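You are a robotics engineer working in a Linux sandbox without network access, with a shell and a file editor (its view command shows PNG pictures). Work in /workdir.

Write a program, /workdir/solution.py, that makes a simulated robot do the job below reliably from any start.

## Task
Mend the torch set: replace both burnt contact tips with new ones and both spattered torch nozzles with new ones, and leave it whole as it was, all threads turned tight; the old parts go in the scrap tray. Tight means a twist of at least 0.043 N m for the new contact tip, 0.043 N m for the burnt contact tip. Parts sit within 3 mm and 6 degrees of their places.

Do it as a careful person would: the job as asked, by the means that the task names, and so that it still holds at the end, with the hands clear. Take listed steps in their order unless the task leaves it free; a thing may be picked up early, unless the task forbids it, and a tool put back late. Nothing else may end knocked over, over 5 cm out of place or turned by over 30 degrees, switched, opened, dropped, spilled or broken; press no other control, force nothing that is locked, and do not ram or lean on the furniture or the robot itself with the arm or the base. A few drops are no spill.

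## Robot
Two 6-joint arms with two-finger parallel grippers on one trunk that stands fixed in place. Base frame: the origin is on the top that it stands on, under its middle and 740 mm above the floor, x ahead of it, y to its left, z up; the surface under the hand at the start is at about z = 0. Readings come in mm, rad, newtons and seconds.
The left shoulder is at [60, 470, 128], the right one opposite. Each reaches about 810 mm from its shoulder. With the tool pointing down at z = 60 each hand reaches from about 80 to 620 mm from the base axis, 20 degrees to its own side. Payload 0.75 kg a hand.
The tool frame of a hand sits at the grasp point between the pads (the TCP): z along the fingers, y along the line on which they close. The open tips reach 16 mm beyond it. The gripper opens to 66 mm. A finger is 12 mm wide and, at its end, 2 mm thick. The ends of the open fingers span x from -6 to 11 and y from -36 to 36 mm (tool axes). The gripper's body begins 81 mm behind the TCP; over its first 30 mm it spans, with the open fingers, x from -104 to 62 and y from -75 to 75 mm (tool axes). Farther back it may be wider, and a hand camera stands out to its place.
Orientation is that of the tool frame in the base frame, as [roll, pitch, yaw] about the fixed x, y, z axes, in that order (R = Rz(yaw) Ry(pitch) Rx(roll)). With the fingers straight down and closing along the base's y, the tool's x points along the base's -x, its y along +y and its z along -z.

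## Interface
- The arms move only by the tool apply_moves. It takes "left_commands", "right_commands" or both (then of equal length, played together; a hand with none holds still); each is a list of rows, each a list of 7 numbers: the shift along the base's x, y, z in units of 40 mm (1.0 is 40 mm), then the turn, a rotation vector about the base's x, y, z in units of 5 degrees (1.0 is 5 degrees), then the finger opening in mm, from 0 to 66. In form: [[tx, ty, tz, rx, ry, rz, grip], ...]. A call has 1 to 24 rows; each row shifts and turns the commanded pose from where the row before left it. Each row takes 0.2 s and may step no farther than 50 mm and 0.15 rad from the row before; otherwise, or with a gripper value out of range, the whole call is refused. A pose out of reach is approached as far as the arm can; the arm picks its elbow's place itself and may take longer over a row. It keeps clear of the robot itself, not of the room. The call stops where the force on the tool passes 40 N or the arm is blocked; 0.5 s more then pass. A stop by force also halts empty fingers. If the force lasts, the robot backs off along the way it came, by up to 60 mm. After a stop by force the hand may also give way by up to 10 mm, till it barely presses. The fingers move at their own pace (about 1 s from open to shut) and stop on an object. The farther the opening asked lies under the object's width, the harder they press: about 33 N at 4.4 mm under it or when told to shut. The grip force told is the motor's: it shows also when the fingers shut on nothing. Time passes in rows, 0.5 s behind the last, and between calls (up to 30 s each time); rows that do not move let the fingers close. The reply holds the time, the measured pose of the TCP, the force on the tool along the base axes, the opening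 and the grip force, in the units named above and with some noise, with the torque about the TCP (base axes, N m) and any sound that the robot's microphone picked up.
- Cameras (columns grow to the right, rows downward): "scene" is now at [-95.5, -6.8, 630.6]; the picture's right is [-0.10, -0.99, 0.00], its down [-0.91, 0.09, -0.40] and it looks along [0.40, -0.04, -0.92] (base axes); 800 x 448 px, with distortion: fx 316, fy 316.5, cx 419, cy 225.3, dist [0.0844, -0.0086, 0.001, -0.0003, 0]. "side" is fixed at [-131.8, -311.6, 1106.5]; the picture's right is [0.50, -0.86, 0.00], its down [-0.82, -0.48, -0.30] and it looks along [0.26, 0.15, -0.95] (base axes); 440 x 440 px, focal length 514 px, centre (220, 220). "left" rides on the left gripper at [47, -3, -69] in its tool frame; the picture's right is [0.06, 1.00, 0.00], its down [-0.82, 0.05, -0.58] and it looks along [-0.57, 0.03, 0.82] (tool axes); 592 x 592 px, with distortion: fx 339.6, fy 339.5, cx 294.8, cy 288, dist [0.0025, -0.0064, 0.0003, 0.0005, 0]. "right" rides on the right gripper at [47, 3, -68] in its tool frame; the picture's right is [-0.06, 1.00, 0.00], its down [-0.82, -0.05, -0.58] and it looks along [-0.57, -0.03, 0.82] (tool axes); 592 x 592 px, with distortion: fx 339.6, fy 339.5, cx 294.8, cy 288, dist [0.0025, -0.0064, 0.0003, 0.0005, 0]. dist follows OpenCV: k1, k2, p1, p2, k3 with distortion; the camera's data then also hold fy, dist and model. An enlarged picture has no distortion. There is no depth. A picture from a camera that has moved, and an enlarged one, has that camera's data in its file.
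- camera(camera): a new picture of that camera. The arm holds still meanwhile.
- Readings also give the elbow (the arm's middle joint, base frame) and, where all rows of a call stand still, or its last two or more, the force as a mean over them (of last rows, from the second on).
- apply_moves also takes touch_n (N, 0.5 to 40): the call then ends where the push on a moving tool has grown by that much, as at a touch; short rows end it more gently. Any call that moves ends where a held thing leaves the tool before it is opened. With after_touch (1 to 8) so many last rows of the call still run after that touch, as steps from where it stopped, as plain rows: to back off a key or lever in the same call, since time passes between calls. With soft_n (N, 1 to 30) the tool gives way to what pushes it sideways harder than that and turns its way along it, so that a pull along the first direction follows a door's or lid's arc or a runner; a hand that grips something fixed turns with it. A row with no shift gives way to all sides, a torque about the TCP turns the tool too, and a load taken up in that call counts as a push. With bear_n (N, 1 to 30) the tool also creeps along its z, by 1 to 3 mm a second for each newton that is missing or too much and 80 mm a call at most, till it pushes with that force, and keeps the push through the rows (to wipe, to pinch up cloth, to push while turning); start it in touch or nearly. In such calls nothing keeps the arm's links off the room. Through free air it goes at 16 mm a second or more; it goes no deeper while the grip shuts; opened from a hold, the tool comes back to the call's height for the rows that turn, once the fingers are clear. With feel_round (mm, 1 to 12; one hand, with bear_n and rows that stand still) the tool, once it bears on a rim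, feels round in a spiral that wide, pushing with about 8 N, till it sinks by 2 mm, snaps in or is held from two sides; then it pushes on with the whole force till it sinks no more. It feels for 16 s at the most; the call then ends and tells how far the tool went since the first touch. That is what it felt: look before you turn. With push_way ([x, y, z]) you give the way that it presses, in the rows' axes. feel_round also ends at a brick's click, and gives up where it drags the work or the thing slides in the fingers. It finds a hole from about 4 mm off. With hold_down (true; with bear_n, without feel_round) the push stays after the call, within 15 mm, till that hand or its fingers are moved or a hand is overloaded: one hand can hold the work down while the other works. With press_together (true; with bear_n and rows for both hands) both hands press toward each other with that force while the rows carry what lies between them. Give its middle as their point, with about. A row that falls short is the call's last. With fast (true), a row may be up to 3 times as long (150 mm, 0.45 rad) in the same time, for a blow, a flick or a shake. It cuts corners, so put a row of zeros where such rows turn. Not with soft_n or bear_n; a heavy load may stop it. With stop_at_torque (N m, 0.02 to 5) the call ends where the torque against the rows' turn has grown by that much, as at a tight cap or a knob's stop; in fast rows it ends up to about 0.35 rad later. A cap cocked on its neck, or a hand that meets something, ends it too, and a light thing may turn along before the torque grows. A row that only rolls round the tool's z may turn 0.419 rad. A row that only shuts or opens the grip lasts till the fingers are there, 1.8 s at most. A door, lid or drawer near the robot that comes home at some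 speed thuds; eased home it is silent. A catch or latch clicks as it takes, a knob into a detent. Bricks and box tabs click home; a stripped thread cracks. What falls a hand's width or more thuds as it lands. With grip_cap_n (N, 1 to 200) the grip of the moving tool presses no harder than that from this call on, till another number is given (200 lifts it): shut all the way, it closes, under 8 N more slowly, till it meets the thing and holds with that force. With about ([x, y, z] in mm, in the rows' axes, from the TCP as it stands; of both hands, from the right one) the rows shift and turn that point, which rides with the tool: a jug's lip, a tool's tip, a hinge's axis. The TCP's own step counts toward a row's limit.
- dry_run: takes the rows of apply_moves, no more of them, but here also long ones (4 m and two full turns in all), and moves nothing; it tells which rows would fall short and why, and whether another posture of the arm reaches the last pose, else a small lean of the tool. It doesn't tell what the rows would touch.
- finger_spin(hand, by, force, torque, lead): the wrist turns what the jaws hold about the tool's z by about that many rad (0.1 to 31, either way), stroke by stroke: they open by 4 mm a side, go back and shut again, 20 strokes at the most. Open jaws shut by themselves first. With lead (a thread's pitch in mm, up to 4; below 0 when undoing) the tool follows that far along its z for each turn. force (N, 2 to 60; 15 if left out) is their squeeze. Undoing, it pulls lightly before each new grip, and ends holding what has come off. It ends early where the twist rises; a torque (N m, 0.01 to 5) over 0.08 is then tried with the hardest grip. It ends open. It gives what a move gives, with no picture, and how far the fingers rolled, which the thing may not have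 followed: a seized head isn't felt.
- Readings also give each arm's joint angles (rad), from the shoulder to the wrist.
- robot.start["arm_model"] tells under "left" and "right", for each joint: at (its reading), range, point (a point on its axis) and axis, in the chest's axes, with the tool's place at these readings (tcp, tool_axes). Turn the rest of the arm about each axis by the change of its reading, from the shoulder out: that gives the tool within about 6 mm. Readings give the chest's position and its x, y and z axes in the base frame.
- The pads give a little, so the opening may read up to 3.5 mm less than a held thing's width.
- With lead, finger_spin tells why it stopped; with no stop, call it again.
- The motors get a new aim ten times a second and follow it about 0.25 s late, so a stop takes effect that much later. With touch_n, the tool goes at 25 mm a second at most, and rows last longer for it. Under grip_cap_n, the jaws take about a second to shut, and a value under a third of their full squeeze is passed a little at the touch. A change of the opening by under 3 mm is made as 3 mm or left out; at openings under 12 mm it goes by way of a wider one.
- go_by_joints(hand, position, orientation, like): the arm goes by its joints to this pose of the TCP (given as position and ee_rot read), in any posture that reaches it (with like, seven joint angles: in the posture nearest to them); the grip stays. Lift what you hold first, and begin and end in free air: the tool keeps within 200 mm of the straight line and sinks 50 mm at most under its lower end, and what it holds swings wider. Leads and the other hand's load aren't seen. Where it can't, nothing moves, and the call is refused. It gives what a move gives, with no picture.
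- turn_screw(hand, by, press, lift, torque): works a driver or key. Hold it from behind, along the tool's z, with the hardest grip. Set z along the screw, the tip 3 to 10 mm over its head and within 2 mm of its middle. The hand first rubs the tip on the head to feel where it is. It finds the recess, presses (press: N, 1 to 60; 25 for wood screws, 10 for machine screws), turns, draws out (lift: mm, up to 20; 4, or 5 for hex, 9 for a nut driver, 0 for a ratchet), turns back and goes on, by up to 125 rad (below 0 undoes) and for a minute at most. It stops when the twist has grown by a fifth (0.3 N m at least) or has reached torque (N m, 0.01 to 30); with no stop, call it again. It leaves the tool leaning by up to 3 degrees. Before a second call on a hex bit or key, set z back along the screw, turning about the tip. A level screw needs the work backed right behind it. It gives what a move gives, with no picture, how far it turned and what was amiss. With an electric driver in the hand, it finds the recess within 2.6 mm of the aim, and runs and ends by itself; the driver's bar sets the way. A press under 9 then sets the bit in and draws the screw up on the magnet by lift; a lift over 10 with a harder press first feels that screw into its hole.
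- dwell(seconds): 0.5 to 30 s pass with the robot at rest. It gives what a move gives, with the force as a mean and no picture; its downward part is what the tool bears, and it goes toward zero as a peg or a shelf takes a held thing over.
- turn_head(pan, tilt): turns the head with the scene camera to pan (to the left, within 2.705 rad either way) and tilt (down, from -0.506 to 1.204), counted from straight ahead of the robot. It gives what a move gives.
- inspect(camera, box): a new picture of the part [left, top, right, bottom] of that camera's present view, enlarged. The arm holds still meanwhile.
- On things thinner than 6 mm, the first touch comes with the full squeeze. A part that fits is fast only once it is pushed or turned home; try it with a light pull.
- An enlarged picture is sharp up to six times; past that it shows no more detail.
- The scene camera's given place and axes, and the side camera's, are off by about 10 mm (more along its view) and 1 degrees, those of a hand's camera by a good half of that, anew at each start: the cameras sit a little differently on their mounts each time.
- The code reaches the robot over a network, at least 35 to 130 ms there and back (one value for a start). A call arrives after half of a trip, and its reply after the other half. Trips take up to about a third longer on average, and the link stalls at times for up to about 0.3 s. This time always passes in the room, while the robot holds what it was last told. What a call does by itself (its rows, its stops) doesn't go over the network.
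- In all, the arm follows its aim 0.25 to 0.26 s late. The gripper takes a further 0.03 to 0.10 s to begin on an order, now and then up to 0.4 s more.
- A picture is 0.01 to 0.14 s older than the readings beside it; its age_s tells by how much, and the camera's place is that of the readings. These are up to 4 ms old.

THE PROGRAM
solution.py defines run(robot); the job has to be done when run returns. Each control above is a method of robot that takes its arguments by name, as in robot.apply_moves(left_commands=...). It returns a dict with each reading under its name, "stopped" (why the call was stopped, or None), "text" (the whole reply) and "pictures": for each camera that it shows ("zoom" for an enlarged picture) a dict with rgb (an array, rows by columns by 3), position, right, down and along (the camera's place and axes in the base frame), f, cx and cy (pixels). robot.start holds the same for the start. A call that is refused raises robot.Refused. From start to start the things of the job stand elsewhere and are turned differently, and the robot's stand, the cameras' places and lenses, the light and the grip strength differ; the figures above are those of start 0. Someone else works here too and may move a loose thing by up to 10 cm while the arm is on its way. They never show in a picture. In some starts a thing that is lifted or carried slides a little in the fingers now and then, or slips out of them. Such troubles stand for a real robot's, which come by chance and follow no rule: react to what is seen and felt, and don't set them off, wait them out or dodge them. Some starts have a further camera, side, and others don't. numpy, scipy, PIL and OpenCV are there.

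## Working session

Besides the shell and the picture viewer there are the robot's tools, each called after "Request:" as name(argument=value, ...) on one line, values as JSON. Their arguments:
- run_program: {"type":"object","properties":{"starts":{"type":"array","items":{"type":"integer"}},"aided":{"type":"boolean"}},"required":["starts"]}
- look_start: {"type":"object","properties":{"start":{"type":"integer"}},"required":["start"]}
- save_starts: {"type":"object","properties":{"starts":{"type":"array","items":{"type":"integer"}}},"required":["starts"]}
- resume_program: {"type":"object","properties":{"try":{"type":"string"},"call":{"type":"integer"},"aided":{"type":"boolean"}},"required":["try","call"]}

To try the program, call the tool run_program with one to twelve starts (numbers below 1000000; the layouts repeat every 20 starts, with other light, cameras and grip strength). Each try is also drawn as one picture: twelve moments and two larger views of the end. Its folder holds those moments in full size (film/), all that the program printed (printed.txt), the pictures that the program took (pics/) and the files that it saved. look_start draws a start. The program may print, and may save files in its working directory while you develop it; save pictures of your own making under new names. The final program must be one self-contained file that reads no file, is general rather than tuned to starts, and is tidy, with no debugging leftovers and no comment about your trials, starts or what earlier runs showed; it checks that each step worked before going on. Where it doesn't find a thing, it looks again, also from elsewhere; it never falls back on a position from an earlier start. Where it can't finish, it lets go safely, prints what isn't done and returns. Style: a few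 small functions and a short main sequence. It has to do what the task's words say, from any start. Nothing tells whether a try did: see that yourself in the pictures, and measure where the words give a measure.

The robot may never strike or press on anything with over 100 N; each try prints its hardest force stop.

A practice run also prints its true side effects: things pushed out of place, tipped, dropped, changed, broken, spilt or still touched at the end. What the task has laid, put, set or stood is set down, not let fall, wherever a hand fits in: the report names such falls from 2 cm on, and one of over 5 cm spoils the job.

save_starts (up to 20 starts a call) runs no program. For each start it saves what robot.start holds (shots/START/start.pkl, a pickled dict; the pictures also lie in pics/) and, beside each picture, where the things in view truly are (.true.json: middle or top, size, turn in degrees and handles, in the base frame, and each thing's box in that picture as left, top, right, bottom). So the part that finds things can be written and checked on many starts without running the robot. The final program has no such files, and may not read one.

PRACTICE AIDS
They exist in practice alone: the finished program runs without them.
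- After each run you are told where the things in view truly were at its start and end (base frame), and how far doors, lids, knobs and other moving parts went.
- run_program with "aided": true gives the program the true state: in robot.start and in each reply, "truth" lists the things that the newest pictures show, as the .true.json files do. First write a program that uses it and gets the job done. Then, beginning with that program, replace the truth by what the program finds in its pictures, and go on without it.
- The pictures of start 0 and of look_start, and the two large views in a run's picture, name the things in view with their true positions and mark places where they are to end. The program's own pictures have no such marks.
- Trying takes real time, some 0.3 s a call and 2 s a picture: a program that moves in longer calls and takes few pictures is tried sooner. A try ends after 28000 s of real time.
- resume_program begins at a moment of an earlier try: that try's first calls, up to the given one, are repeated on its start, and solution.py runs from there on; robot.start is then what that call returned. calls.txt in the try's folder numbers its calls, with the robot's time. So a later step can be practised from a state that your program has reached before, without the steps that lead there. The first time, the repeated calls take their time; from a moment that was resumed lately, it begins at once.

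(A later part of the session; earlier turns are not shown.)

```bash
cd /workdir/dev; wc -l p*.py; cat p1_shapes.py p2_see.py
```

```text
  192 p1_shapes.py
  224 p2_see.py
  262 p3_arms.py
  279 p4_bench.py
  378 p5_job.py
   13 plot.py
 1348 total
"""Mends the torch set.

The old nozzles are pulled off and the old contact tips unscrewed, and all go into the scrap tray.
Each new part is picked from the table, turned upright, lined up over its neck in the pictures of
the free hand and the head, and then screwed or pushed home from above.

Poses are 4 x 4 matrices in mm. The torch fixture is the reference for the cameras and the arms.
"""
from collections import namedtuple
from itertools import dropwhile, islice, product

import cv2
import numpy as np
from numpy.linalg import inv, norm
from scipy.ndimage import gaussian_filter1d
from scipy.optimize import least_squares
from scipy.spatial.transform import Rotation


class Trouble(Exception):
    """A step did not work out."""


# ---------------------------------------------------------------- poses

def pose(p=(0, 0, 0), R=np.eye(3)):
    T = np.zeros(np.broadcast_shapes(np.shape(p)[:-1], np.shape(R)[:-2]) + (4, 4))
    T[..., :3, :3], T[..., :3, 3], T[..., 3, 3] = R, p, 1
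    return T


def shift(x=0, y=0, z=0):
    return pose((x, y, z))


def twist(v):
    """The pose for a shift v[:3] and a rotation vector v[3:]."""
    v = np.asarray(v, float)
    R = Rotation.from_rotvec(v[..., 3:].reshape(-1, 3)).as_matrix()
    return pose(v[..., :3], R.reshape(v.shape[:-1] + (3, 3)))


def untwist(T):
    return np.r_[T[:3, 3], Rotation.from_matrix(T[:3, :3]).as_rotvec()]


def turn(axis, radians):
    return twist(np.multiply.outer(radians, np.eye(6)[3 + 'xyz'.index(axis)]))


def turned(axis, degrees):
    return turn(axis, np.radians(degrees))


def moved(T, points):
    return points @ np.swapaxes(T[..., :3, :3], -1, -2) + T[..., None, :3, 3]


def line(start, end, count):
    """count poses on the straight way from start to end, start left out."""
    return start @ twist(np.outer(np.arange(1, count + 1) / count, untwist(inv(start) @ end)))


def apart(a, b):
    return norm(a[..., :3, 3] - b[..., :3, 3], axis=-1)


def angle(a, b):
    cosine = ((a[..., :3, :3] * b[..., :3, :3]).sum((-1, -2)) - 1) / 2
    return np.arccos(np.clip(cosine, -1, 1))


def along(T):
    """The pose with T's place and z axis whose x axis is level."""
    x, y, z = T[:3, 2]
    return pose(T[:3, 3]) @ turn('z', np.arctan2(x, -y)) @ turn('x', np.arccos(np.clip(z, -1, 1)))


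def upright(T):
    return abs(T[2, 2]) > 0.8


def squared(T):
    """A loose part's pose: quite upright (or upside down) if it nearly is, else with its x axis level."""
    return pose(T[:3, 3]) @ turned('x', 0 if T[2, 2] > 0 else 180) if upright(T) else along(T)


def aimed(azimuth, pitch):
    """A tool that points to azimuth, pitch degrees below level, with its camera on top."""
    return turned('z', azimuth) @ turned('y', 90 + pitch) @ turned('z', 180)


# ---------------------------------------------------------------- shapes
# A body, for finding a thing in pictures, is a list of (convex point cloud, tint).
# A solid, for keeping clear of it, is a rounded box: (pose, half sizes, radius).

TEAL, DARK, BRASS, COPPER, YELLOW, WHITE, OTHER = range(1, 8)


def lathe(*profile):
    a = np.linspace(0, 2 * np.pi, 48, endpoint=False)
    return np.vstack([np.c_[r * np.cos(a), r * np.sin(a), 0 * a + z] for r, z in profile])


def cuboid(low, high, step=16):
    axes = [np.linspace(a, b, int((b - a) / step) + 2) for a, b in zip(low, high)]
    grid = np.stack(np.meshgrid(*axes), -1).reshape(-1, 3)
    return grid[(np.isclose(grid, low) | np.isclose(grid, high)).any(1)]


def placed(T, body):
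    return [(moved(T, cloud), tint) for cloud, tint in body]


def block(T, low, high):
    return T @ pose(np.add(low, high) / 2), np.subtract(high, low) / 2, 0


def rod(start, end, radius):
    way = np.subtract(end, start)
    T = along(pose(np.add(start, end) / 2, np.outer(way / norm(way), (0, 0, 1))))
    return T, np.array([0, 0, norm(way) / 2]), radius


def rods(T, table):
    return [rod(*moved(T, np.array(ends)), radius) for *ends, radius in table]


def distance(solid, points):
    T, half, radius = solid
    d = abs((points - T[:3, 3]) @ T[:3, :3]) - half
    return norm(np.maximum(d, 0), axis=-1) + np.minimum(d.max(-1), 0) - radius


def clearance(solids, points, margins=0):
    """How far each set of points, less their margins, stays from the solids."""
    return np.min([(distance(solid, points) - margins).min(-1) for solid in solids], 0)


def finger(opening, *sections):
    """Points on both fingers from sections (z, lowest x, highest x, inner y, outer y)."""
    return [np.array([(x, side * (opening / 2 + y), z) for z, *ends in sections
                      for x in np.linspace(*ends[:2], 3) for y in ends[2:]]) for side in (-1, 1)]


FINGER_END = (16.3, -1.4, 8.6, -0.1, 1.6)
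FINGER_MIDDLE = (-30, -18.2, 17.7, 4.65, 22.2)
FINGER_ROOT = (-55, -27, 30, 5, 30)
FINGER_SECTIONS = [*np.linspace(FINGER_END, FINGER_MIDDLE, 12), *np.linspace(FINGER_MIDDLE, FINGER_ROOT, 4)]
HAND_BLOCKS = [((-27, -75, -110), (30, 75, -81)), ((30, -12, -102), (64, 12, -70)),
               ((-112, -23, -148), (-27, 23, -100)), ((-35, -35, -215), (35, 35, -110))]
HAND_POINTS = np.vstack([cuboid(*corners) for corners in HAND_BLOCKS])

# A part's pose is at its middle with z toward the nose. On a neck, its middle is at the height `entry` as it
# starts to go on, at `seat` where the fit gets close, at `loose` when it rests there, and at `home` when it is fast.
# To pick it up, the fingertips pass its axis by `depth`, at one of the `offsets` along it and leaning about it
# by one of the `rolls`; standing, it is taken at `waist`. `new` and `old` are its bodies.
Kind = namedtuple('Kind', 'name length radius entry seat loose home depth offsets rolls waist new old')
Part = namedtuple('Part', 'kind body pose')
STUB = lathe((2.9, -16), (3.85, -13.8), (3.85, -8))
BARREL = lathe((5, -8), (5, 10), (3, 16))
SKIRT = lathe((12, -30), (12.5, -29.5), (12.5, -8))
MUZZLE = lathe((12.5, -8), (12.5, 13.7), (10.05, 30))
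TIP = Kind('contact tip', 32, 5, 157, 157, 153, 149, 4.4, (3,), (0, -10, 10), 3,
           [(STUB, COPPER), (BARREL, COPPER)], [(STUB, COPPER), (BARREL, DARK)])
NOZZLE = Kind('nozzle', 60, 12.5, 195, 153, 147, 135, 9.5, (0, -18, 9), (0, -20, 20), -6,
              [(np.vstack([SKIRT, MUZZLE]), COPPER)], [(SKIRT, COPPER), (MUZZLE, DARK)])

TABLE = ((-2000, -2000, -100), (2000, 2000, 0))
PLATE = ((-39, -128.8, 0), (48.7, 128.8, 11))
CLAMP = ((2.5, -19.4, 11), (47.3, 19.4, 39.5))
NECK = [(lathe((11.5, 94.3), (11.5, 105)), DARK), (lathe((8.85, 105), (8.85, 121.8), (7.9, 122.8)), BRASS),
        (lathe((6.7, 122.8), (6.7, 140.5), (6.2, 141)), BRASS)]
NECK_RODS = [((25, 0, 40), (0, 0, 85), 13), ((0, 0, 85), (0, 0, 112), 11.5), ((0, 0, 112), (0, 0, 136), 7)]
TRAY = ((-95, -95, 0), (95, 95, 30))
TRAY_FLOOR = ((-95, -95, 0), (95, 95, 4))
HOLDER = ((-60, -50, 0), (60, 50, 14))
HOLDER_PEGS = [((x, -20, 0), (x, -20, 25), 9) for x in (-30, 30)]
ROBOT_SOLIDS = [rod((0, 0, -20), (0, 0, 28), 50), rod((-5, 0, 60), (-170, 0, 640), 30),
                *(rod((60, y, 0), (60, y, 110), 68) for y in (-470, 470)),
                *(rod((60, y, -90), (60, y, -80), 130) for y in (-470, 470))]


def part_solid(part):
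    return part.pose, np.array([0, 0, part.kind.length / 2 - part.kind.radius / 2]), part.kind.radius


def part_points(part):
    radius, end = part.kind.radius, part.kind.length / 2
    return moved(part.pose, lathe(*((radius, z) for z in np.linspace(-end, end, 5)))[::6])


# ---------------------------------------------------------------- seeing

def stated_pose(picture):
    axes = np.c_[picture['right'], picture['down'], picture['along']]
    return pose(picture['position'], Rotation.from_matrix(axes).as_matrix())


def tint_maps(rgb):
    """For each tint, how much each pixel belongs to it (0 to 1). The green mat sets the white balance."""
    r, g, b = np.moveaxis(cv2.GaussianBlur(rgb, (0, 0), 0.8), 2, 0)
    light = r + g + b + 30
    red, blue = (r - g) / light, (b - g) / light
    mat = (red < -0.025) & (blue < -0.02) & (light > 200)
    if mat.mean() > 0.1:
        red, blue = red - np.median(red[mat]) - 0.045, blue - np.median(blue[mat]) - 0.04
    scores = {TEAL: np.minimum(blue - red - 0.032, light / 2000 - 0.04) / 0.025,
              DARK: np.log(215 / light) / 0.4,
              BRASS: (red - blue - 0.065) / 0.035,
              COPPER: np.minimum(red - 0.05, red + blue + 0.04) / 0.02,
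              YELLOW: np.minimum(-blue - 0.1, -red - blue - 0.045) / 0.02,
              WHITE: np.minimum(red + 0.025, light / 5000 - 0.075) / 0.012}
    return {tint: 0.5 + 0.5 * np.tanh(score) for tint, score in scores.items()}


def sample(image, uv):
    uv = np.clip(uv, -1e4, 1e4).astype(np.float32)
    return cv2.remap(image, uv[..., 0], uv[..., 1], cv2.INTER_LINEAR)


class View:
    """An undistorted picture from the camera pose T. cover holds convex clouds that hide what is behind them."""

    def __init__(self, picture, T, cover=()):
        self.T, self.cover = T, list(cover)
        self.f = np.array([picture['f'], picture.get('fy', picture['f'])])
        self.centre = np.array([picture['cx'], picture['cy']])
        self.rgb = np.asarray(picture['rgb'], np.float32)
        if 'dist' in picture:
            lens = np.vstack([np.c_[np.diag(self.f), self.centre], (0, 0, 1)])
            self.rgb = cv2.undistort(self.rgb, lens, np.array(picture['dist'], float))
        self.tints = tint_maps(self.rgb)

    def project(self, points):
        q = (points - self.T[:3, 3]) @ self.T[:3, :3]
        return q[..., :2] / np.maximum(q[..., 2:], 1) * self.f + self.centre

    def depth(self, points):
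        return (points - self.T[:3, 3]) @ self.T[:3, 2]

    def on_table(self, uv):
        way = np.c_[(uv - self.centre) / self.f, np.ones(len(uv))] @ self.T[:3, :3].T
        return self.T[:3, 3] - way * self.T[2, 3] / np.minimum(way[:, 2:], -0.05)

    def before(self, body):
        """The cover, cut off at the plane that holds the body's long axis and faces the camera."""
        if not body:
            return self.cover
        points = np.vstack([cloud for cloud, _ in body])
        centre, axis = points.mean(0), np.linalg.eigh(np.cov(points.T))[1][:, -1]
        facing = np.cross(axis, np.cross(self.T[:3, 3] - centre, axis))
        return [cloud[(cloud - centre) @ facing > 0] for cloud in self.cover]

    def paint(self, body):
        """A picture of the body's tints and the cover, and the corners of each piece's outline."""
        label, rims = np.zeros(self.rgb.shape[:2], np.uint8), []
        for cloud, tint in body + [(cloud, OTHER) for cloud in self.before(body)]:
            cloud = cloud[self.depth(cloud) > 8]
            if len(cloud) > 2:
                rim = cloud[cv2.convexHull(self.project(cloud).astype(np.float32), returnPoints=False)[:, 0]]
                cv2.fillConvexPoly(label, np.int32(self.project(rim) * 16), tint, shift=4)
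                rims.append((rim, tint))
        return label, rims


def outline(view, body, T, spacing=4):
    """Points (in the body's frame) on the visible outline of a body at T, their picture normals and tints."""
    label, rims = view.paint(placed(T, body))
    found = [np.zeros((0, 6))]
    for rim, tint in rims:
        if tint != OTHER:
            ahead = np.roll(rim, -1, 0)
            edge = view.project(ahead) - view.project(rim)
            length = norm(edge, axis=1)
            end = np.cumsum(length)
            walked = np.arange(spacing / 2, end[-1], spacing)
            k = np.searchsorted(end, walked)
            back = ((end[k] - walked) / length[k])[:, None]
            normals = edge[k, ::-1] * (1, -1) / length[k, None]
            found.append(np.c_[rim[k] * back + ahead[k] * (1 - back), normals, 0 * k + tint])
    found = np.vstack(found)
    uv = view.project(found[:, :3])
    shown = ((uv > 6) & (uv < np.array(label.shape[::-1]) - 7)).all(1)
    found, uv = found[shown], uv[shown]
    inner, outer = (label[tuple(np.int32(uv + d * found[:, 3:5] + 0.5).T[::-1])] for d in (-2.5, 2.5))
    found = found[(inner == found[:, 5]) & (outer != inner) & (outer != OTHER)]
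    return moved(inv(T), found[:, :3]), found[:, 3:5], found[:, 5].astype(int)


def tint_at(maps, uv, tints):
    values = np.zeros(uv.shape[:2], np.float32)
    for tint in np.unique(tints):
        values[tints == tint] = sample(maps[tint], uv[tints == tint])
    return values


def search(view, body, T, sigma):
    """A coarse twist of T that lays the body's outline on the picture, by sampling ever more narrowly."""
    rng, mean, spread = np.random.default_rng(0), np.zeros(6), 1.5 * np.diag(sigma) ** 2
    for _ in range(7):
        points, normals, tints = outline(view, body, T @ twist(mean), 7)
        if len(points) < 8:
            break
        trials = rng.multivariate_normal(mean, spread, 500)
        uv = np.swapaxes(view.project(moved(T @ twist(trials), points)), 0, 1)
        blur = float(np.clip(0.35 * np.median(uv.std(1)), 1.5, 12))
        soft = {tint: cv2.GaussianBlur(view.tints[tint], (0, 0), blur) for tint in np.unique(tints)}
        step = normals[:, None] * blur
        score = (tint_at(soft, uv - step, tints) - tint_at(soft, uv + step, tints)).mean(0)
        best = trials[np.argsort(0.002 * ((trials / sigma) ** 2).sum(1) - score)[:20]]
        mean, spread = best.mean(0), 0.85 * np.cov(best.T) + 0.15 * spread
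    return mean


def edges(view, uv, normals, tints, reach):
    """How many pixels along each normal the tint ends, and how clearly (0 to 1)."""
    t = np.arange(-reach - 4, reach + 4.1, 0.5)
    lines = uv[:, None] + t[:, None] * normals[:, None]
    drop = -9 * gaussian_filter1d(tint_at(view.tints, lines, tints), 3, axis=1, order=1)
    k = (drop * np.exp(-0.5 * (t / reach) ** 2))[:, 8:-8].argmax(1) + 8
    contrast = norm(gaussian_filter1d(sample(view.rgb, lines), 2, axis=1, order=1), axis=2)
    weight = contrast ** 3 * np.exp(-0.5 * ((t - t[k, None]) / 2) ** 2) + 1e-9
    return weight @ t / weight.sum(1), np.clip(2 * drop[np.arange(len(k)), k] - 0.3, 0, 1)


def fit(views, body, T, sigma, coarse=True):
    """The pose near T (sigma: mm and degrees, in T's axes) at which the body's outline fits the views,
    and the share of the outline that was found there."""
    sigma = np.r_[sigma[:3], np.radians(sigma[3:])] + 1e-4
    v = search(views[0], body, T, sigma) if coarse else np.zeros(6)
    for reach in (14, 10, 7, 5, 3, 3):
        rows = [np.zeros((0, 8))]
        for view in views:
            points, normals, tints = outline(view, body, T @ twist(v))
            if len(points):
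                uv = view.project(moved(T @ twist(v + np.vstack([np.zeros(6), np.diag(sigma) / 100])), points))
                slopes = 100 * ((uv[1:] - uv[0]) * normals).sum(2).T
                rows.append(np.column_stack([slopes, *edges(view, uv[0], normals, tints, reach)]))
        rows = np.vstack(rows)
        if len(rows) < 20:
            return T, 0
        slopes, miss, strength, step = rows[:, :6], rows[:, 6], rows[:, 7], np.zeros(6)
        for scale in reach * np.array([1, 0.6, 0.4, 0.3, 0.3]):
            weighted = slopes.T * strength / (scale + (miss - slopes @ step) ** 2 / scale) ** 2
            step = np.linalg.solve(weighted @ slopes + np.eye(6), weighted @ miss - v / sigma)
        v = v + step * sigma
    return T @ twist(v), np.mean((strength > 0.3) & (abs(miss - slopes @ step) < 1.5))


def clearest(fits):
    return max(fits, key=lambda found: found[1])


def ripple(view, T):
    """The logarithm of how much more a tip at T is rippled where its thread should be than at its nose."""
    x, y, _ = (inv(T) @ view.T)[:3, 3]
    strips = np.stack(np.meshgrid(3.5, (-2, 0, 2), np.r_[-14:-6.5:50j, 6.5:14:50j]), -1).reshape(6, 50, 3)
    light = np.log(sample(view.rgb, view.project(moved(T @ turn('z', np.arctan2(y, x)), strips))).sum(-1) + 30)
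    thread, nose = abs(gaussian_filter1d(light, 1.5, order=2)).reshape(3, 2, 50).mean((0, 2)) + 1e-6
    return np.log(thread / nose)


def fit_loose(view, part):
    """The pose of a lying or standing part near the given one, either way round, and its share."""
    sigma = (5, 5, 2, 2, 2, 0) if upright(part.pose) else (5, 2.5, 6, 5, 8, 0)
    fits = [fit([view], part.body, part.pose @ turned('y', degrees), sigma) for degrees in (0, 180)]
    scores = [share + (0.05 * ripple(view, T) if part.kind is TIP else 0) for T, share in fits]
    T, share = fits[int(scores[1] > scores[0] + 0.02)]
    return squared(T), share


def coverage(view, body, T):
    """How much of the visible area of a body at T shows the body's tints."""
    label = view.paint(placed(T, body))[0]
    return sum(view.tints[tint][label == tint].sum() for tint in {tint for _, tint in body}) / max(
        np.count_nonzero((label > 0) & (label != OTHER)), 1)


def patches(view, tint, size, height, least):
    """Level poses (x lengthwise) of rectangles of one tint at a height over the table, the clearest first."""
    cell = max(1.5, size[1] / 20)
    grid = np.stack(np.meshgrid(np.arange(-120, 520, cell), np.arange(-560, 560, cell), [height]), -1)[:, :, 0]
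    plan = sample(view.tints[tint] * (view.paint([])[0] == 0), view.project(grid))
    _, label, stats, _ = cv2.connectedComponentsWithStats(np.uint8(plan > 0.5))
    plan[(label > 0) & (stats[label, cv2.CC_STAT_AREA] * cell ** 2 > max(4 * np.prod(size), 8000))] = 0
    half, border = np.array(size) / 2, max(4, size[1] / 6)
    span = np.arange(-(count := int((norm(half) + border) / cell)), count + 1) * cell
    offsets = np.stack(np.meshgrid(span, span), -1)
    headings, scores = range(0, 180, 10), []
    for heading in headings:
        beyond = (abs(offsets @ turned('z', heading)[:2, :2]) - half).max(-1)
        inside, around = beyond < 0, (beyond >= 0) & (beyond < border)
        scores.append(cv2.filter2D(plan, -1, np.float32(inside / inside.sum() - 0.8 * around / around.sum())))
    best, which = np.max(scores, 0), np.argmax(scores, 0)
    while best.max() > least:
        peak = np.unravel_index(best.argmax(), best.shape)
        T = pose(grid[peak]) @ turned('z', headings[which[peak]])
        yield T
        best[(abs((grid - grid[peak]) @ T[:3, :2]) < 1.7 * half).all(-1)] = 0


def find_leaflet(view):
    """The pose of the leaflet's foot (x away from the robot) and the half width that it may span, or None."""
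    count, label, stats, _ = cv2.connectedComponentsWithStats(np.uint8(view.tints[WHITE] > 0.5))
    feet = []
    for k in np.flatnonzero(stats[1:, cv2.CC_STAT_AREA] > 300) + 1:
        rim = view.on_table(cv2.convexHull(np.argwhere(label == k)[:, ::-1].astype(np.int32))[:, 0])
        rim = cv2.approxPolyDP(rim[:, :2].astype(np.float32), 8, True)[:, 0]
        for a, b in zip(rim, np.roll(rim, -1, 0)):
            middle, (dx, dy) = (a + b) / 2, (b - a) * np.sign(b[1] - a[1])
            if abs(dy) > 200 and abs(dx) < dy and 150 < middle[0] < 600 and abs(middle[1]) < 450:
                feet.append((shift(*middle) @ turn('z', np.arctan2(-dx, dy)), max(215, 425 - norm(b - a) / 2)))
    return min(feet, key=lambda foot: foot[0][0, 3], default=None)
```

```bash
cd /workdir/dev; cat p3_arms.py
```

```text
# ---------------------------------------------------------------- moving

UPPER_ARM, FOREARM, HAND, KINK = 305.85, 300, 199.7, 0.1959
LOWEST_JOINTS = np.array([-2.9, -1.7, 0.3, -2.85, 0.35, -2.85])
HIGHEST_JOINTS = np.array([2.9, 1.15, 3.0, 2.85, 2.15, 2.85])
ERROR_SIGMA = np.array([0.015, 0.006, 0.006, 0.035, 0.035, 0.035, 10, 10, 10])
TRAVEL_HEIGHT = 195
BACK_OFF = shift(z=-45)


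def reach(q):
    """How far the wrist stands out from the shoulder."""
    return UPPER_ARM * np.sin(q[..., 1] + KINK) + FOREARM * np.sin(q[..., 1] + q[..., 2])


def in_range(q):
    return ((q >= LOWEST_JOINTS) & (q <= HIGHEST_JOINTS)).all(-1) & (reach(q) > 70)


class Rig:
    """The robot with its latest readings."""

    def __init__(self, robot):
        self.robot, self.readings = robot, dict(robot.start)

    def call(self, name, **arguments):
        try:
            reply = getattr(self.robot, name)(**arguments)
        except self.robot.Refused as reason:
            raise Trouble(f'{name} was refused: {reason}')
        self.readings.update(reply)
        return reply

    def picture(self, camera, eye=None, focus=None):
        """A whole picture, or an enlarged one that shows the points focus to the camera at eye."""
        if focus is None:
            return self.call('camera', camera=camera)['pictures'][camera]
        lens = self.robot.start['pictures'][camera]
        size, seen = np.array(lens['rgb'].shape[1::-1]), moved(inv(eye), focus)
        uv = seen[:, :2] / seen[:, 2:] * lens['f'] + (lens['cx'], lens['cy'])
        half = size / 2 * np.clip((np.ptp(uv, axis=0) / size).max(), 1 / 6, 1)
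        middle = np.clip((uv.min(0) + uv.max(0)) / 2, half, size - half)
        box = [int(edge) for edge in (*(middle - half), *(middle + half))]
        return self.call('inspect', camera=camera, box=box)['pictures']['zoom']


class Arm:
    """One arm. Its true pose follows from its readings, joint offsets and a shift (error), which are
    fitted to sightings of the fixture. aim is the commanded posture, load the part in its fingers."""

    def __init__(self, rig, side):
        self.rig, self.side, self.sign = rig, side, 1 if side == 'right' else -1
        self.shoulder = shift(60, -470 * self.sign, 128)
        self.error, self.sightings, self.extra_slack = np.zeros(9), [], np.zeros((2, 6))
        self.aim, self.opening, self.load, self.mount = self.q, 66, None, None

    def chain(self, q):
        """Poses of the elbow, the wrist and the tool for joint angles."""
        q = np.moveaxis(q, -1, 0)
        elbow = self.shoulder @ turn('z', q[0]) @ turn('y', q[1] + KINK) @ shift(z=UPPER_ARM)
        wrist = elbow @ turn('y', q[2] - KINK - np.pi / 2) @ shift(x=FOREARM)
        tool = wrist @ turn('x', q[3]) @ turn('y', q[4]) @ turn('x', q[5]) @ turned('y', 90) @ shift(z=HAND)
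        return elbow, wrist, tool

    def solve(self, T):
        """Joint angles for tool poses; out of reach, they lie outside their range."""
        x, y, z = np.moveaxis((inv(self.shoulder) @ T @ shift(z=-HAND))[..., :3, 3], -1, 0)
        span, rise = np.sqrt(x * x + y * y + z * z), np.arctan2(z, np.hypot(x, y))
        upper, fore = (np.arccos(np.clip((a * a + span * span - b * b) / (2 * a * span), -1, 1))
                       for a, b in ((UPPER_ARM, FOREARM), (FOREARM, UPPER_ARM)))
        yaw = np.arctan2(y, x)
        W = turn('y', rise - fore) @ turn('z', -yaw) @ T @ turned('y', -90)
        return np.stack([yaw, np.pi / 2 - rise - upper - KINK, upper + fore + KINK,
                         np.arctan2(W[..., 1, 0], -W[..., 2, 0]), np.arccos(np.clip(W[..., 0, 0], -1, 1)),
                         np.arctan2(W[..., 0, 1], W[..., 0, 2])], -1)

    def joints(self, T):
        return self.solve(pose(-self.error[6:]) @ T) - self.error[:6]

    def links(self, q):
        return [pose(self.error[6:]) @ T for T in self.chain(q + self.error[:6])]

    def reading(self, name):
        return self.rig.readings[f'{self.side}_{name}']

    @property
    def q(self):
        return self.solve(pose(self.reading('position'), Rotation.from_euler('xyz', self.reading('ee_rot')).as_matrix()))

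    @property
    def pose(self):
        return self.links(self.q)[2]

    def learn(self, true_pose):
        """Refits the error to all sightings; the newest counts most."""
        self.sightings.append((self.q, true_pose))
        weights = [0.8] * (len(self.sightings) - 1) + [3]

        def misfit(x):
            self.error = x * ERROR_SIGMA
            return np.concatenate([x] + [untwist(inv(T) @ self.links(q)[2]) * (1, 1, 1, 150, 150, 150) * weight
                                         for (q, T), weight in zip(self.sightings, weights)])
        misfit(least_squares(misfit, self.error / ERROR_SIGMA).x)

    def solids(self):
        elbow, wrist, tool = self.links(self.q)
        ends = [T[:3, 3] for T in (self.shoulder, elbow, wrist)]
        blocks = HAND_BLOCKS + [((-15, -50, -81), (20, 50, 16))]
        return [rod(*ends[:2], 45), rod(*ends[1:], 40), *(block(tool, *corners) for corners in blocks)]

    def cover(self):
        """Convex clouds round the fingers, the hand and the links."""
        elbow, wrist, tool = self.links(self.q)
        grown = np.add(FINGER_SECTIONS, (0.5, -1.5, 1.5, -0.3, 1.5))
        hand = finger(self.reading('width'), *grown) + [cuboid(*corners) for corners in HAND_BLOCKS]
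        return [moved(tool, cloud) for cloud in hand] + [moved(wrist, cuboid((-FOREARM, -35, -35), (35, 35, 35), 70)),
                                                         moved(elbow, cuboid((-40, -40, -UPPER_ARM), (40, 40, 40), 80))]

    def view(self, focus=None, cover=()):
        eye = self.pose @ self.mount
        return View(self.rig.picture(self.side, eye, focus), eye, self.cover()[:2] + list(cover))

    def room(self, q, solids, opening, load=None):
        """For each posture, the clearance that is left over the margins; far below zero if it is out of range."""
        elbow, wrist, tool = self.links(q)
        groups = [(moved(tool, np.vstack(finger(opening, *FINGER_SECTIONS))), 0), (moved(tool, HAND_POINTS), 6),
                  (moved(wrist, np.outer(np.linspace(-FOREARM, 0, 12), (1, 0, 0))), 45)]
        if load:
            groups.append((moved(tool, part_points(load)), 0))
        margins = np.concatenate([np.full(points.shape[-2], margin) for points, margin in groups])
        room = clearance(solids, np.concatenate([points for points, _ in groups], -2), margins)
        return np.where(in_range(q), room, -1000)

    def rate(self, goals, solids, opening, close=True):
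        """For each goal, the room there up to what is enough, less a little for strained postures.
        Goals close to things are rated with the ways in from above and along the fingers."""
        poses = [shift(z=z) @ goals for z in (4, 30, 60)] + [shift(z=4) @ goals @ BACK_OFF] if close else [goals]
        q, enough = self.joints(np.stack(poses, -3)), 4.5 if close else 25
        able = in_range(q).all(-1) & (np.ptp(q, axis=-2) < 1.2).all(-1)
        strain = (((2 * q - LOWEST_JOINTS - HIGHEST_JOINTS) / (HIGHEST_JOINTS - LOWEST_JOINTS)) ** 6).max((-1, -2))
        room = np.full(able.shape, -1000.)
        if able.any():
            room[able] = np.minimum(self.room(q[able], solids, opening).min(-1), enough) - strain[able]
        return room

    def follow(self, aims, **options):
        """Sends postures as rows and returns why they were stopped, if they were."""
        for first in range(0, len(aims), 24):
            T = self.chain(np.vstack([self.aim, aims[first:first + 24]]))[2]
            turns = Rotation.from_matrix(T[1:, :3, :3] @ inv(T[:-1, :3, :3])).as_rotvec(degrees=True)
            rows = np.c_[np.diff(T[:, :3, 3], axis=0) / 40, turns / 5, np.full(len(turns), self.opening)]
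            stopped = self.rig.call('apply_moves', **{f'{self.side}_commands': rows.tolist()}, **options)['stopped']
            self.aim = aims[first:first + 24][-1]
            if stopped or 'bear_n' in options:
                self.command(self.q + self.slack(self.q).mean(0))
                return stopped

    def command(self, aim):
        """Sets the commanded posture outright. Rows are relative, and a stop leaves their origin unknown."""
        self.aim, T = aim, self.chain(aim)[2]
        like = np.insert(aim * (self.sign, 1, 1, self.sign, 1, self.sign), 2, 0)
        self.rig.call('go_by_joints', hand=self.side, position=T[:3, 3].tolist(), like=like.tolist(),
                      orientation=Rotation.from_matrix(T[:3, :3]).as_euler('xyz').tolist())

    def run(self, aims):
        if stopped := self.follow(aims):
            raise Trouble(f"the {self.side} arm {stopped.split(';')[0]}")
        if self.load and self.reading('width') < 4:
            raise Trouble(f'the {self.load.kind.name} has slipped out of the {self.side} hand')

    def slack(self, q):
        """How far friction and weight leave each joint off its aim while it moves down (row 0) or up (row 1)."""
        _, wrist, tool = self.chain(q)
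        sag = np.cross(tool[:3, 2], (0, 0, 1)) @ (wrist @ turn('x', q[3]))[:3, :2] * (7, 4)
        middle = np.r_[0, 2 - 0.0575 * reach(q), -6.5, sag, 0]
        friction = np.r_[3.5, 6 + 0.0375 * reach(q), 7.5, 3.8, 3.3, 3.6]
        return (middle + np.outer((-1, 1), friction)) / 1000 + self.extra_slack

    def glide(self, goal, step=15):
        """Moves straight to goal, leading each joint by its slack, and rests in the middle of the slack."""
        here = self.pose
        path = self.joints(line(here, goal, int(max(apart(here, goal) / step, angle(here, goal) / 0.08)) + 1))
        ways = np.sign(np.diff(np.vstack([self.q, path]), axis=0)) * (abs(path - self.q).max(0) > 0.001)
        low, high = self.slack(path[-1])
        aims = path + (low + high) / 2 + ways * (high - low) / 2
        self.run(self.spaced(self.aim, *aims, aims[-1], aims[-1], path[-1] + (low + high) / 2))
        return np.array([ways[-1] < 0, ways[-1] > 0])

    def settle(self, goal, tolerance, step=15):
        """Glides to goal in free air until it is there, and learns the slack on the way."""
        for _ in range(6):
            used = self.glide(goal, step)
            miss = np.clip(self.joints(goal) - self.q, -0.012, 0.012)
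            self.extra_slack = np.clip(self.extra_slack + 0.35 * used * miss, -0.018, 0.018)
            if apart(self.pose, goal) < tolerance and angle(self.pose, goal) < 0.02 * tolerance:
                return

    def lower(self, goal):
        """Glides down to goal in short steps, and ends early where the hand is held up."""
        for T in line(self.pose, goal, int(apart(self.pose, goal) / 6) + 1):
            self.glide(T, 4)
            if self.pose[2, 3] > T[2, 3] + 8:
                return

    def roll(self, radians, step=0.4, **options):
        """Turns the last joint alone."""
        count = int(abs(radians) / step) + 1
        return self.follow(self.aim + np.outer(np.arange(1, count + 1) / count, (0, 0, 0, 0, 0, radians)), **options)

    def open(self, opening):
        self.opening, self.load = min(opening, 66), None
        self.follow(self.aim[None])

    def shut(self, width, force=200):
        """Shuts the fingers on a thing that should be about width wide."""
        self.opening = 0
        self.follow(self.aim[None], grip_cap_n=force)
        if not self.holds(width):
            raise Trouble(f"the {self.side} hand shut to {self.reading('width')} mm instead of {width}")

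    def holds(self, width):
        return width - 4 < self.reading('width') < width + 1.5

    def overhead(self, T, solids):
        """The pose straight over T at which all hangs above the fixture, or the highest free one on the way."""
        points = np.vstack([HAND_POINTS, (0, 0, 16), *([part_points(self.load)] if self.load else [])])
        lifts = pose(np.outer(np.linspace(0, max(0, TRAVEL_HEIGHT - moved(T, points)[:, 2].min()), 11), (0, 0, 1)))
        q = self.joints(lifts @ T)
        room = self.room(q, solids, max(self.opening, self.reading('width')))
        free = (room[1:] > min(room[0], 3) - 1) & (abs(np.diff(q, axis=0)) < 0.5).all(1)
        return lifts[np.cumprod(free).sum()] @ T

    def spaced(self, *postures):
        """Postures a row apart on the straight ways between the given ones."""
        legs = []
        for a, b in zip(postures, postures[1:]):
            T = self.chain(np.linspace(a, b, 21))[2]
            count = 20 * max(apart(T[1:], T[:-1]).max() / 40, angle(T[1:], T[:-1]).max() / 0.14)
            legs.append(np.linspace(a, b, int(count) + 2)[1:])
        return np.vstack(legs)

    def route(self, goal, solids):
        """A free way in joint space to the posture goal: straight, or by way of another posture."""
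        def room(q):
            return self.room(q, solids, max(self.opening, self.reading('width')), self.load).min()
        needed, rng = min(20, room(goal) - 1, max(room(self.q), -5) - 1), np.random.default_rng(0)
        for spread in np.linspace(0, 1, 150):
            via = np.clip((self.q + goal) / 2 + spread * rng.normal(size=6), LOWEST_JOINTS, HIGHEST_JOINTS)
            if room(via) >= needed and room(self.spaced(self.q, via, goal)[1:]) >= needed:
                return self.spaced(self.aim, via, goal)
        raise Trouble(f'the {self.side} arm finds no free way')

    def travel(self, goal, solids):
        """Goes up, across and down to goal."""
        up, over = self.overhead(self.pose, solids), self.overhead(goal, solids)
        if apart(up, self.pose) > 5:
            self.glide(up, 25)
        self.run(self.route(self.joints(over), solids))
        self.command(self.aim)
        self.glide(goal, 25)
```

```bash
cd /workdir/dev; cat p4_bench.py
```

```text
# ---------------------------------------------------------------- the bench

Neck = namedtuple('Neck', 'side pose parts')


def ball(centre, radius):
    return cuboid(np.subtract(centre, radius), np.add(centre, radius), 2 * radius)


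def neck_body(neck):
    shown = [placed(part.pose, [piece for piece in part.body if piece[0] is not STUB]) for part in neck.parts]
    return sum(shown, placed(neck.pose, NECK))


def steadied(view, neck):
    """The view, with its camera shifted so that the neck is just where the picture shows it."""
    at = pose(neck.pose[:3, 3], view.T[:3, :3])
    seen, share = fit([view], placed(inv(at), neck_body(neck)), at, (2.5, 2.5, 1, 0, 0, 0))
    if share > 0.4:
        view.T = at @ inv(seen) @ view.T
    return view


class Bench:
    """What is known of the things on the table, and the two arms that work there."""

    def __init__(self, robot):
        self.rig = Rig(robot)
        self.arms = {side: Arm(self.rig, side) for side in ('left', 'right')}
        self.eye = self.fixture = self.tray = self.holder = self.leaflet = None
        self.necks, self.loose, self.scrap, self.troubled = [], [], [], False

    def other(self, arm):
        return self.arms['left' if arm.side == 'right' else 'right']

    def set_fixture(self, T):
        self.fixture, self.necks = T, []
        for y in (-75, 75):
            at = T @ shift(y=y)
            parts = [Part(kind, kind.old, at @ shift(z=kind.home)) for kind in (TIP, NOZZLE)]
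            self.necks.append(Neck('left' if at[1, 3] > T[1, 3] else 'right', at, parts))
        self.necks.sort(key=lambda neck: neck.side)

    def body(self):
        clamps = [(moved(neck.pose, cuboid(*CLAMP)), DARK) for neck in self.necks]
        return placed(self.fixture, [(cuboid(*PLATE), TEAL)]) + clamps + sum(map(neck_body, self.necks), [])

    def supports(self):
        """The flat things that a part may lie on, as (pose, corners)."""
        things = [(np.eye(4), TABLE), (self.fixture, PLATE), (self.holder, HOLDER), (self.tray, TRAY_FLOOR)]
        return [(T, corners) for T, corners in things if T is not None]

    def support_height(self, point):
        return max(high[2] for T, (low, high) in self.supports()
                   if distance(block(T, low, high), np.r_[point[:2], 0]) < 1)

    def things(self, without=None):
        """Solids round all that stands on the table."""
        base = pose(np.mean([arm.error[6:] for arm in self.arms.values()], 0))
        solids = [(base @ T, half, radius) for T, half, radius in ROBOT_SOLIDS]
        solids += [block(T, *corners) for T, corners in self.supports()[1:] if T is not self.tray]
        solids += [part_solid(part) for part in self.loose + sum((neck.parts for neck in self.necks), [])
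                   if part is not without]
        for neck in self.necks:
            solids += [block(neck.pose, *CLAMP), *rods(neck.pose, NECK_RODS)]
        if self.tray is not None:
            solids += [block(self.tray @ turned('z', 90 * k), (91, -95, 0), TRAY[1]) for k in range(4)]
            solids += [part_solid(part._replace(pose=self.tray @ part.pose)) for part in self.scrap]
        if self.holder is not None:
            solids += rods(self.holder, HOLDER_PEGS)
        if self.leaflet is not None:
            foot, width = self.leaflet
            solids.append(block(foot @ turned('y', 19), (-5, -width - 10, 0), (200, width + 10, 290)))
        return solids

    def solids(self, arm, without=None):
        """All that the arm has to keep clear of."""
        return self.things(without) + [block(np.eye(4), *TABLE)] + self.other(arm).solids()

    def travel(self, arm, goal):
        arm.travel(goal, self.solids(arm))

    def park(self, *arms):
        for arm in arms or self.arms.values():
            goal = shift(260, -470 * arm.sign, 335) @ aimed(180, 90)
            if apart(arm.pose, goal) > 60:
                self.travel(arm, goal)

    def best(self, arm, goals):
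        """The one of the tool poses goals with the most room."""
        room = arm.rate(np.array(goals), self.solids(arm), 66, False)
        if room.max() < -4:
            raise Trouble(f'the {arm.side} arm has no room there')
        return goals[room.argmax()]

    def scene(self, focus=None, cover=()):
        cover = [cloud for arm in self.arms.values() for cloud in arm.cover()] + list(cover)
        return View(self.rig.picture('scene', self.eye, focus), self.eye, cover)

    def locate(self):
        """Finds the fixture, and corrects the head camera's pose so that the fixture stands level on the table."""
        self.park()
        for pan in (0, -0.5, 0.5):
            self.rig.call('turn_head', pan=pan, tilt=1.2)
            picture = self.rig.picture('scene')
            self.eye = stated_pose(picture)
            for plate in islice(patches(View(picture, self.eye), TEAL, (258, 88), 11, 0.3), 2):
                self.set_fixture(np.eye(4))
                guess = plate @ turned('z', 90) @ shift(z=-11)
                view = self.scene(moved(guess, cuboid((-60, -145, 0), (60, 145, 170))))
                T, share = clearest(fit([view], self.body(), guess @ turned('z', degrees), (8, 8, 15, 1, 1, 5))
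                                    for degrees in (0, 180))
                if share > 0.5:
                    centre = pose(self.eye[:3, 3])
                    level = centre @ twist([0, 0, 0, *np.cross(T[:3, 2], (0, 0, 1))]) @ inv(centre)
                    level = shift(z=-(level @ T)[2, 3]) @ level
                    self.eye = level @ self.eye
                    return self.set_fixture(level @ T)
        self.fixture, self.necks = None, []
        raise Trouble('the torch fixture is not in sight')

    def sight(self, arm):
        """Corrects the arm's pose by a picture of the fixture from its hand."""
        T, rough = arm.pose, len(arm.sightings) < 3
        view = arm.view(cover=self.other(arm).cover())
        seen, share = fit([view], placed(inv(T), self.body()), T, np.repeat((9, 3) if rough else (3, 1), 3))
        if share < (0.5 if rough else 0.3):
            raise Trouble(f'the {arm.side} hand does not see the fixture')
        arm.learn(T @ inv(seen) @ T)

    def calibrate(self, arm):
        """Finds where the hand camera sits from the fingers in its picture, then the arm's error."""
        own, far = sorted(self.necks, key=lambda neck: neck.side != arm.side)
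        arm.sightings = []
        arm.open(66)
        for neck, height, azimuth, pitch in ((own, 250, -150, 90), (own, 290, 115, 22), (far, 275, 85, 50)):
            at = pose(neck.pose[:3, 3] + (0, 0, height))
            self.travel(arm, self.best(arm, [at @ aimed(azimuth * arm.sign + d, pitch) for d in (0, -15, 15)]))
            if arm.mount is None:
                picture = self.rig.picture(arm.side)
                view = View(picture, inv(arm.pose) @ stated_pose(picture))
                fingers = [(cloud, DARK) for cloud in finger(arm.reading('width'), FINGER_END, FINGER_MIDDLE)]
                roots = [(cloud, OTHER) for cloud in finger(arm.reading('width'), FINGER_MIDDLE, FINGER_ROOT)]
                T, share = fit([view], fingers + roots, np.eye(4), (7, 7, 7, 0.6, 0.6, 0.6))
                if share < 0.4:
                    raise Trouble(f'the {arm.side} hand does not see its fingers')
                arm.mount = inv(T) @ view.T
            self.sight(arm)
        self.park(arm)

    def viewpoint(self, arm, target, elevations, span, azimuth):
        """A tool pose whose camera looks at target from span away, unhindered and as near to azimuth as may be."""
        solids, turns = self.solids(arm), np.arange(-180, 180, 20)
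        goals, scores = [], []
        for offset, elevation in product(turns, elevations):
            ray = target - np.outer(np.linspace(45, span, 25), aimed(azimuth + offset, elevation)[:3, 2])
            goals.append(pose(ray[-1]) @ aimed(azimuth + offset, elevation - 15) @ pose(-arm.mount[:3, 3]))
            scores.append(min(clearance(solids, ray), 20) - abs(offset) / 20)
        room = arm.rate(np.array(goals), solids, 66, False)
        if room.max() < 5:
            raise Trouble(f'the {arm.side} hand finds no place to look from')
        return goals[np.argmax(np.where(room >= 5, room + scores, -1000))]

    def find_box(self, view, tint, corners, last):
        """The level pose of a box, turned as near as its symmetry allows to the pose last; or None."""
        size = np.subtract(corners[1], corners[0])
        for guess in islice(patches(view, tint, size[:2], 0.7 * size[2], 0.3), 2):
            T, share = fit([view], [(cuboid(*corners), tint)], guess @ shift(z=-guess[2, 3]), (8, 8, 0, 0, 0, 6))
            if share > 0.4:
                return min((T @ turned('z', a) for a in range(0, 360, 90 if size[0] == size[1] else 180)),
                           key=lambda option: angle(option, last))

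    def find_tray(self, view):
        self.tray = self.find_box(view, YELLOW, TRAY, np.eye(4) if self.tray is None else self.tray)

    def hiding(self):
        """Clouds round the things that hide parts or could be taken for them."""
        clouds = [cloud for cloud, _ in self.body()[1:]]
        clouds += [moved(neck.pose, lathe((13, 40), (13, 100))) for neck in self.necks]
        if self.tray is not None:
            clouds += [moved(self.tray, part_points(part)) for part in self.scrap]
        if self.leaflet is not None:
            foot, width = self.leaflet
            clouds.append(moved(foot @ turned('y', 19), cuboid((0, -width, 15), (1, width, 290), 300)))
        return clouds

    def in_tray(self, point):
        return self.tray is not None and distance(block(self.tray, *TRAY), np.r_[point[:2], 15]) < 0

    def find_parts(self, look, wanted, in_tray=False):
        """Adds to the loose parts those of wanted, a list of (kind, body, count), that look(focus, cover) shows.
        Old parts are sought either in the tray or outside it."""
        view = look(None, self.hiding())
        for kind, body, count in wanted:
            view.cover += [part_points(part) for part in self.loose]
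            for spot in islice(patches(view, body[-1][1], (kind.length, 2 * kind.radius), kind.radius + 3, 0.2), 7):
                known = any(distance(part_solid(part), spot[:3, 3]) < 0 for part in self.loose)
                if len(self.lying(body)) < count and not known:
                    if body is kind.new or self.in_tray(spot[:3, 3]) == in_tray:
                        self.loose += self.part_at(look(ball(spot[:3, 3], 45), self.hiding()), spot, kind, body)

    def part_at(self, view, spot, kind, body):
        """A list of the part that the view shows lying or standing at a spot, if it shows one."""
        ground, ray = self.support_height(spot[:3, 3]), spot[:3, 3] - view.T[:3, 3]
        lying, standing = (pose(spot[:3, 3] + ray * (ground + height - spot[2, 3]) / ray[2], spot[:3, :3])
                           for height in (kind.radius, kind.length / 2))
        T, share = fit_loose(view, Part(kind, body, along(lying @ turned('y', 90))))
        if share < 0.85:
            T, share = clearest([(T, share), fit_loose(view, Part(kind, body, standing))])
        return [self.rested(Part(kind, body, T), view.T)] if share > 0.65 else []

    def rested(self, part, eye):
        """The part, moved along the line of sight until it lies on what is under it."""
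        ray = part.pose[:3, 3] - eye[:3, 3]
        slides = pose(np.outer(np.linspace(-20, 20, 81), ray / norm(ray)))
        gaps = clearance([block(T, *corners) for T, corners in self.supports()], moved(slides, part_points(part)))
        return part._replace(pose=slides[np.argmax(gaps < -0.5)] @ part.pose)

    def lying(self, body):
        return [part for part in self.loose if part.body is body]

    def survey(self):
        """Looks over the table from the head, with the arms out of the way."""
        self.park()
        view = self.scene()
        self.find_tray(view)
        self.holder = self.find_box(view, WHITE, HOLDER, turned('z', 90))
        self.leaflet, self.loose = find_leaflet(view), []
        fitted = [part.body for neck in self.necks for part in neck.parts]
        wanted = [(kind, kind.new, 2 - sum(body is kind.new for body in fitted)) for kind in (NOZZLE, TIP)]
        self.find_parts(self.scene, wanted)

    def search(self, kind, body):
        """The loose parts with this body; if the head shows none, the hands look over the table."""
        x, y = self.fixture[:2, 3]
        if not self.lying(body):
            self.park()
            self.find_parts(self.scene, [(kind, body, 1)])
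        for side, *target in (('right', x + 90, y - 40), ('left', x + 60, y + 60), ('right', 40, -150),
                              ('right', 300, -380), ('left', 40, 150), ('left', 300, 380)):
            if not self.lying(body):
                arm = self.arms[side]
                self.travel(arm, self.viewpoint(arm, np.r_[target, 0], (60, 80, 100), 330, 90 * arm.sign))
                self.find_parts(arm.view, [(kind, body, 1)])
                self.park(arm)
        return self.lying(body)

    def stow(self, part):
        """Notes a part as scrap that rides with the tray."""
        self.loose = [other for other in self.loose if other is not part]
        self.scrap.append(part._replace(pose=inv(self.tray) @ part.pose))

    def look_in_tray(self, kind):
        """Looks whether an old part that slipped has fallen into the tray."""
        self.find_parts(self.scene, [(kind, kind.old, 1)], in_tray=True)
        if not self.lying(kind.old):
            return print(f'Not done: an old {kind.name} has slipped and is not to be found.')
        self.stow(self.lying(kind.old)[0])

    def face(self, neck):
        """Corrects the head camera's pose by a close look at the neck."""
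        self.eye = steadied(self.scene(ball(neck.pose[:3, 3] + (0, 0, 125), 40)), neck).T

    def check(self, neck, kind, body):
        """Looks from the head whether such a part is the uppermost on the neck, and notes how high it stands."""
        neck.parts[:] = [part for part in neck.parts if part.kind is not kind]
        self.park()
        view = self.scene(ball(neck.pose[:3, 3] + (0, 0, kind.home), 55))
        T, share = fit([view], body[-1:], neck.pose @ shift(z=kind.home + 2), (0.4, 0.4, 6, 1, 1, 0))
        there = share + coverage(view, body[-1:], T) > 0.9
        if there:
            neck.parts.append(Part(kind, body, neck.pose @ shift(z=T[2, 3])))
        return there

    def carries(self, neck, kind, body):
        """Whether such a part is on the neck. After a trouble, only a look can tell."""
        return self.check(neck, kind, body) if self.troubled else any(part.body is body for part in neck.parts)
```

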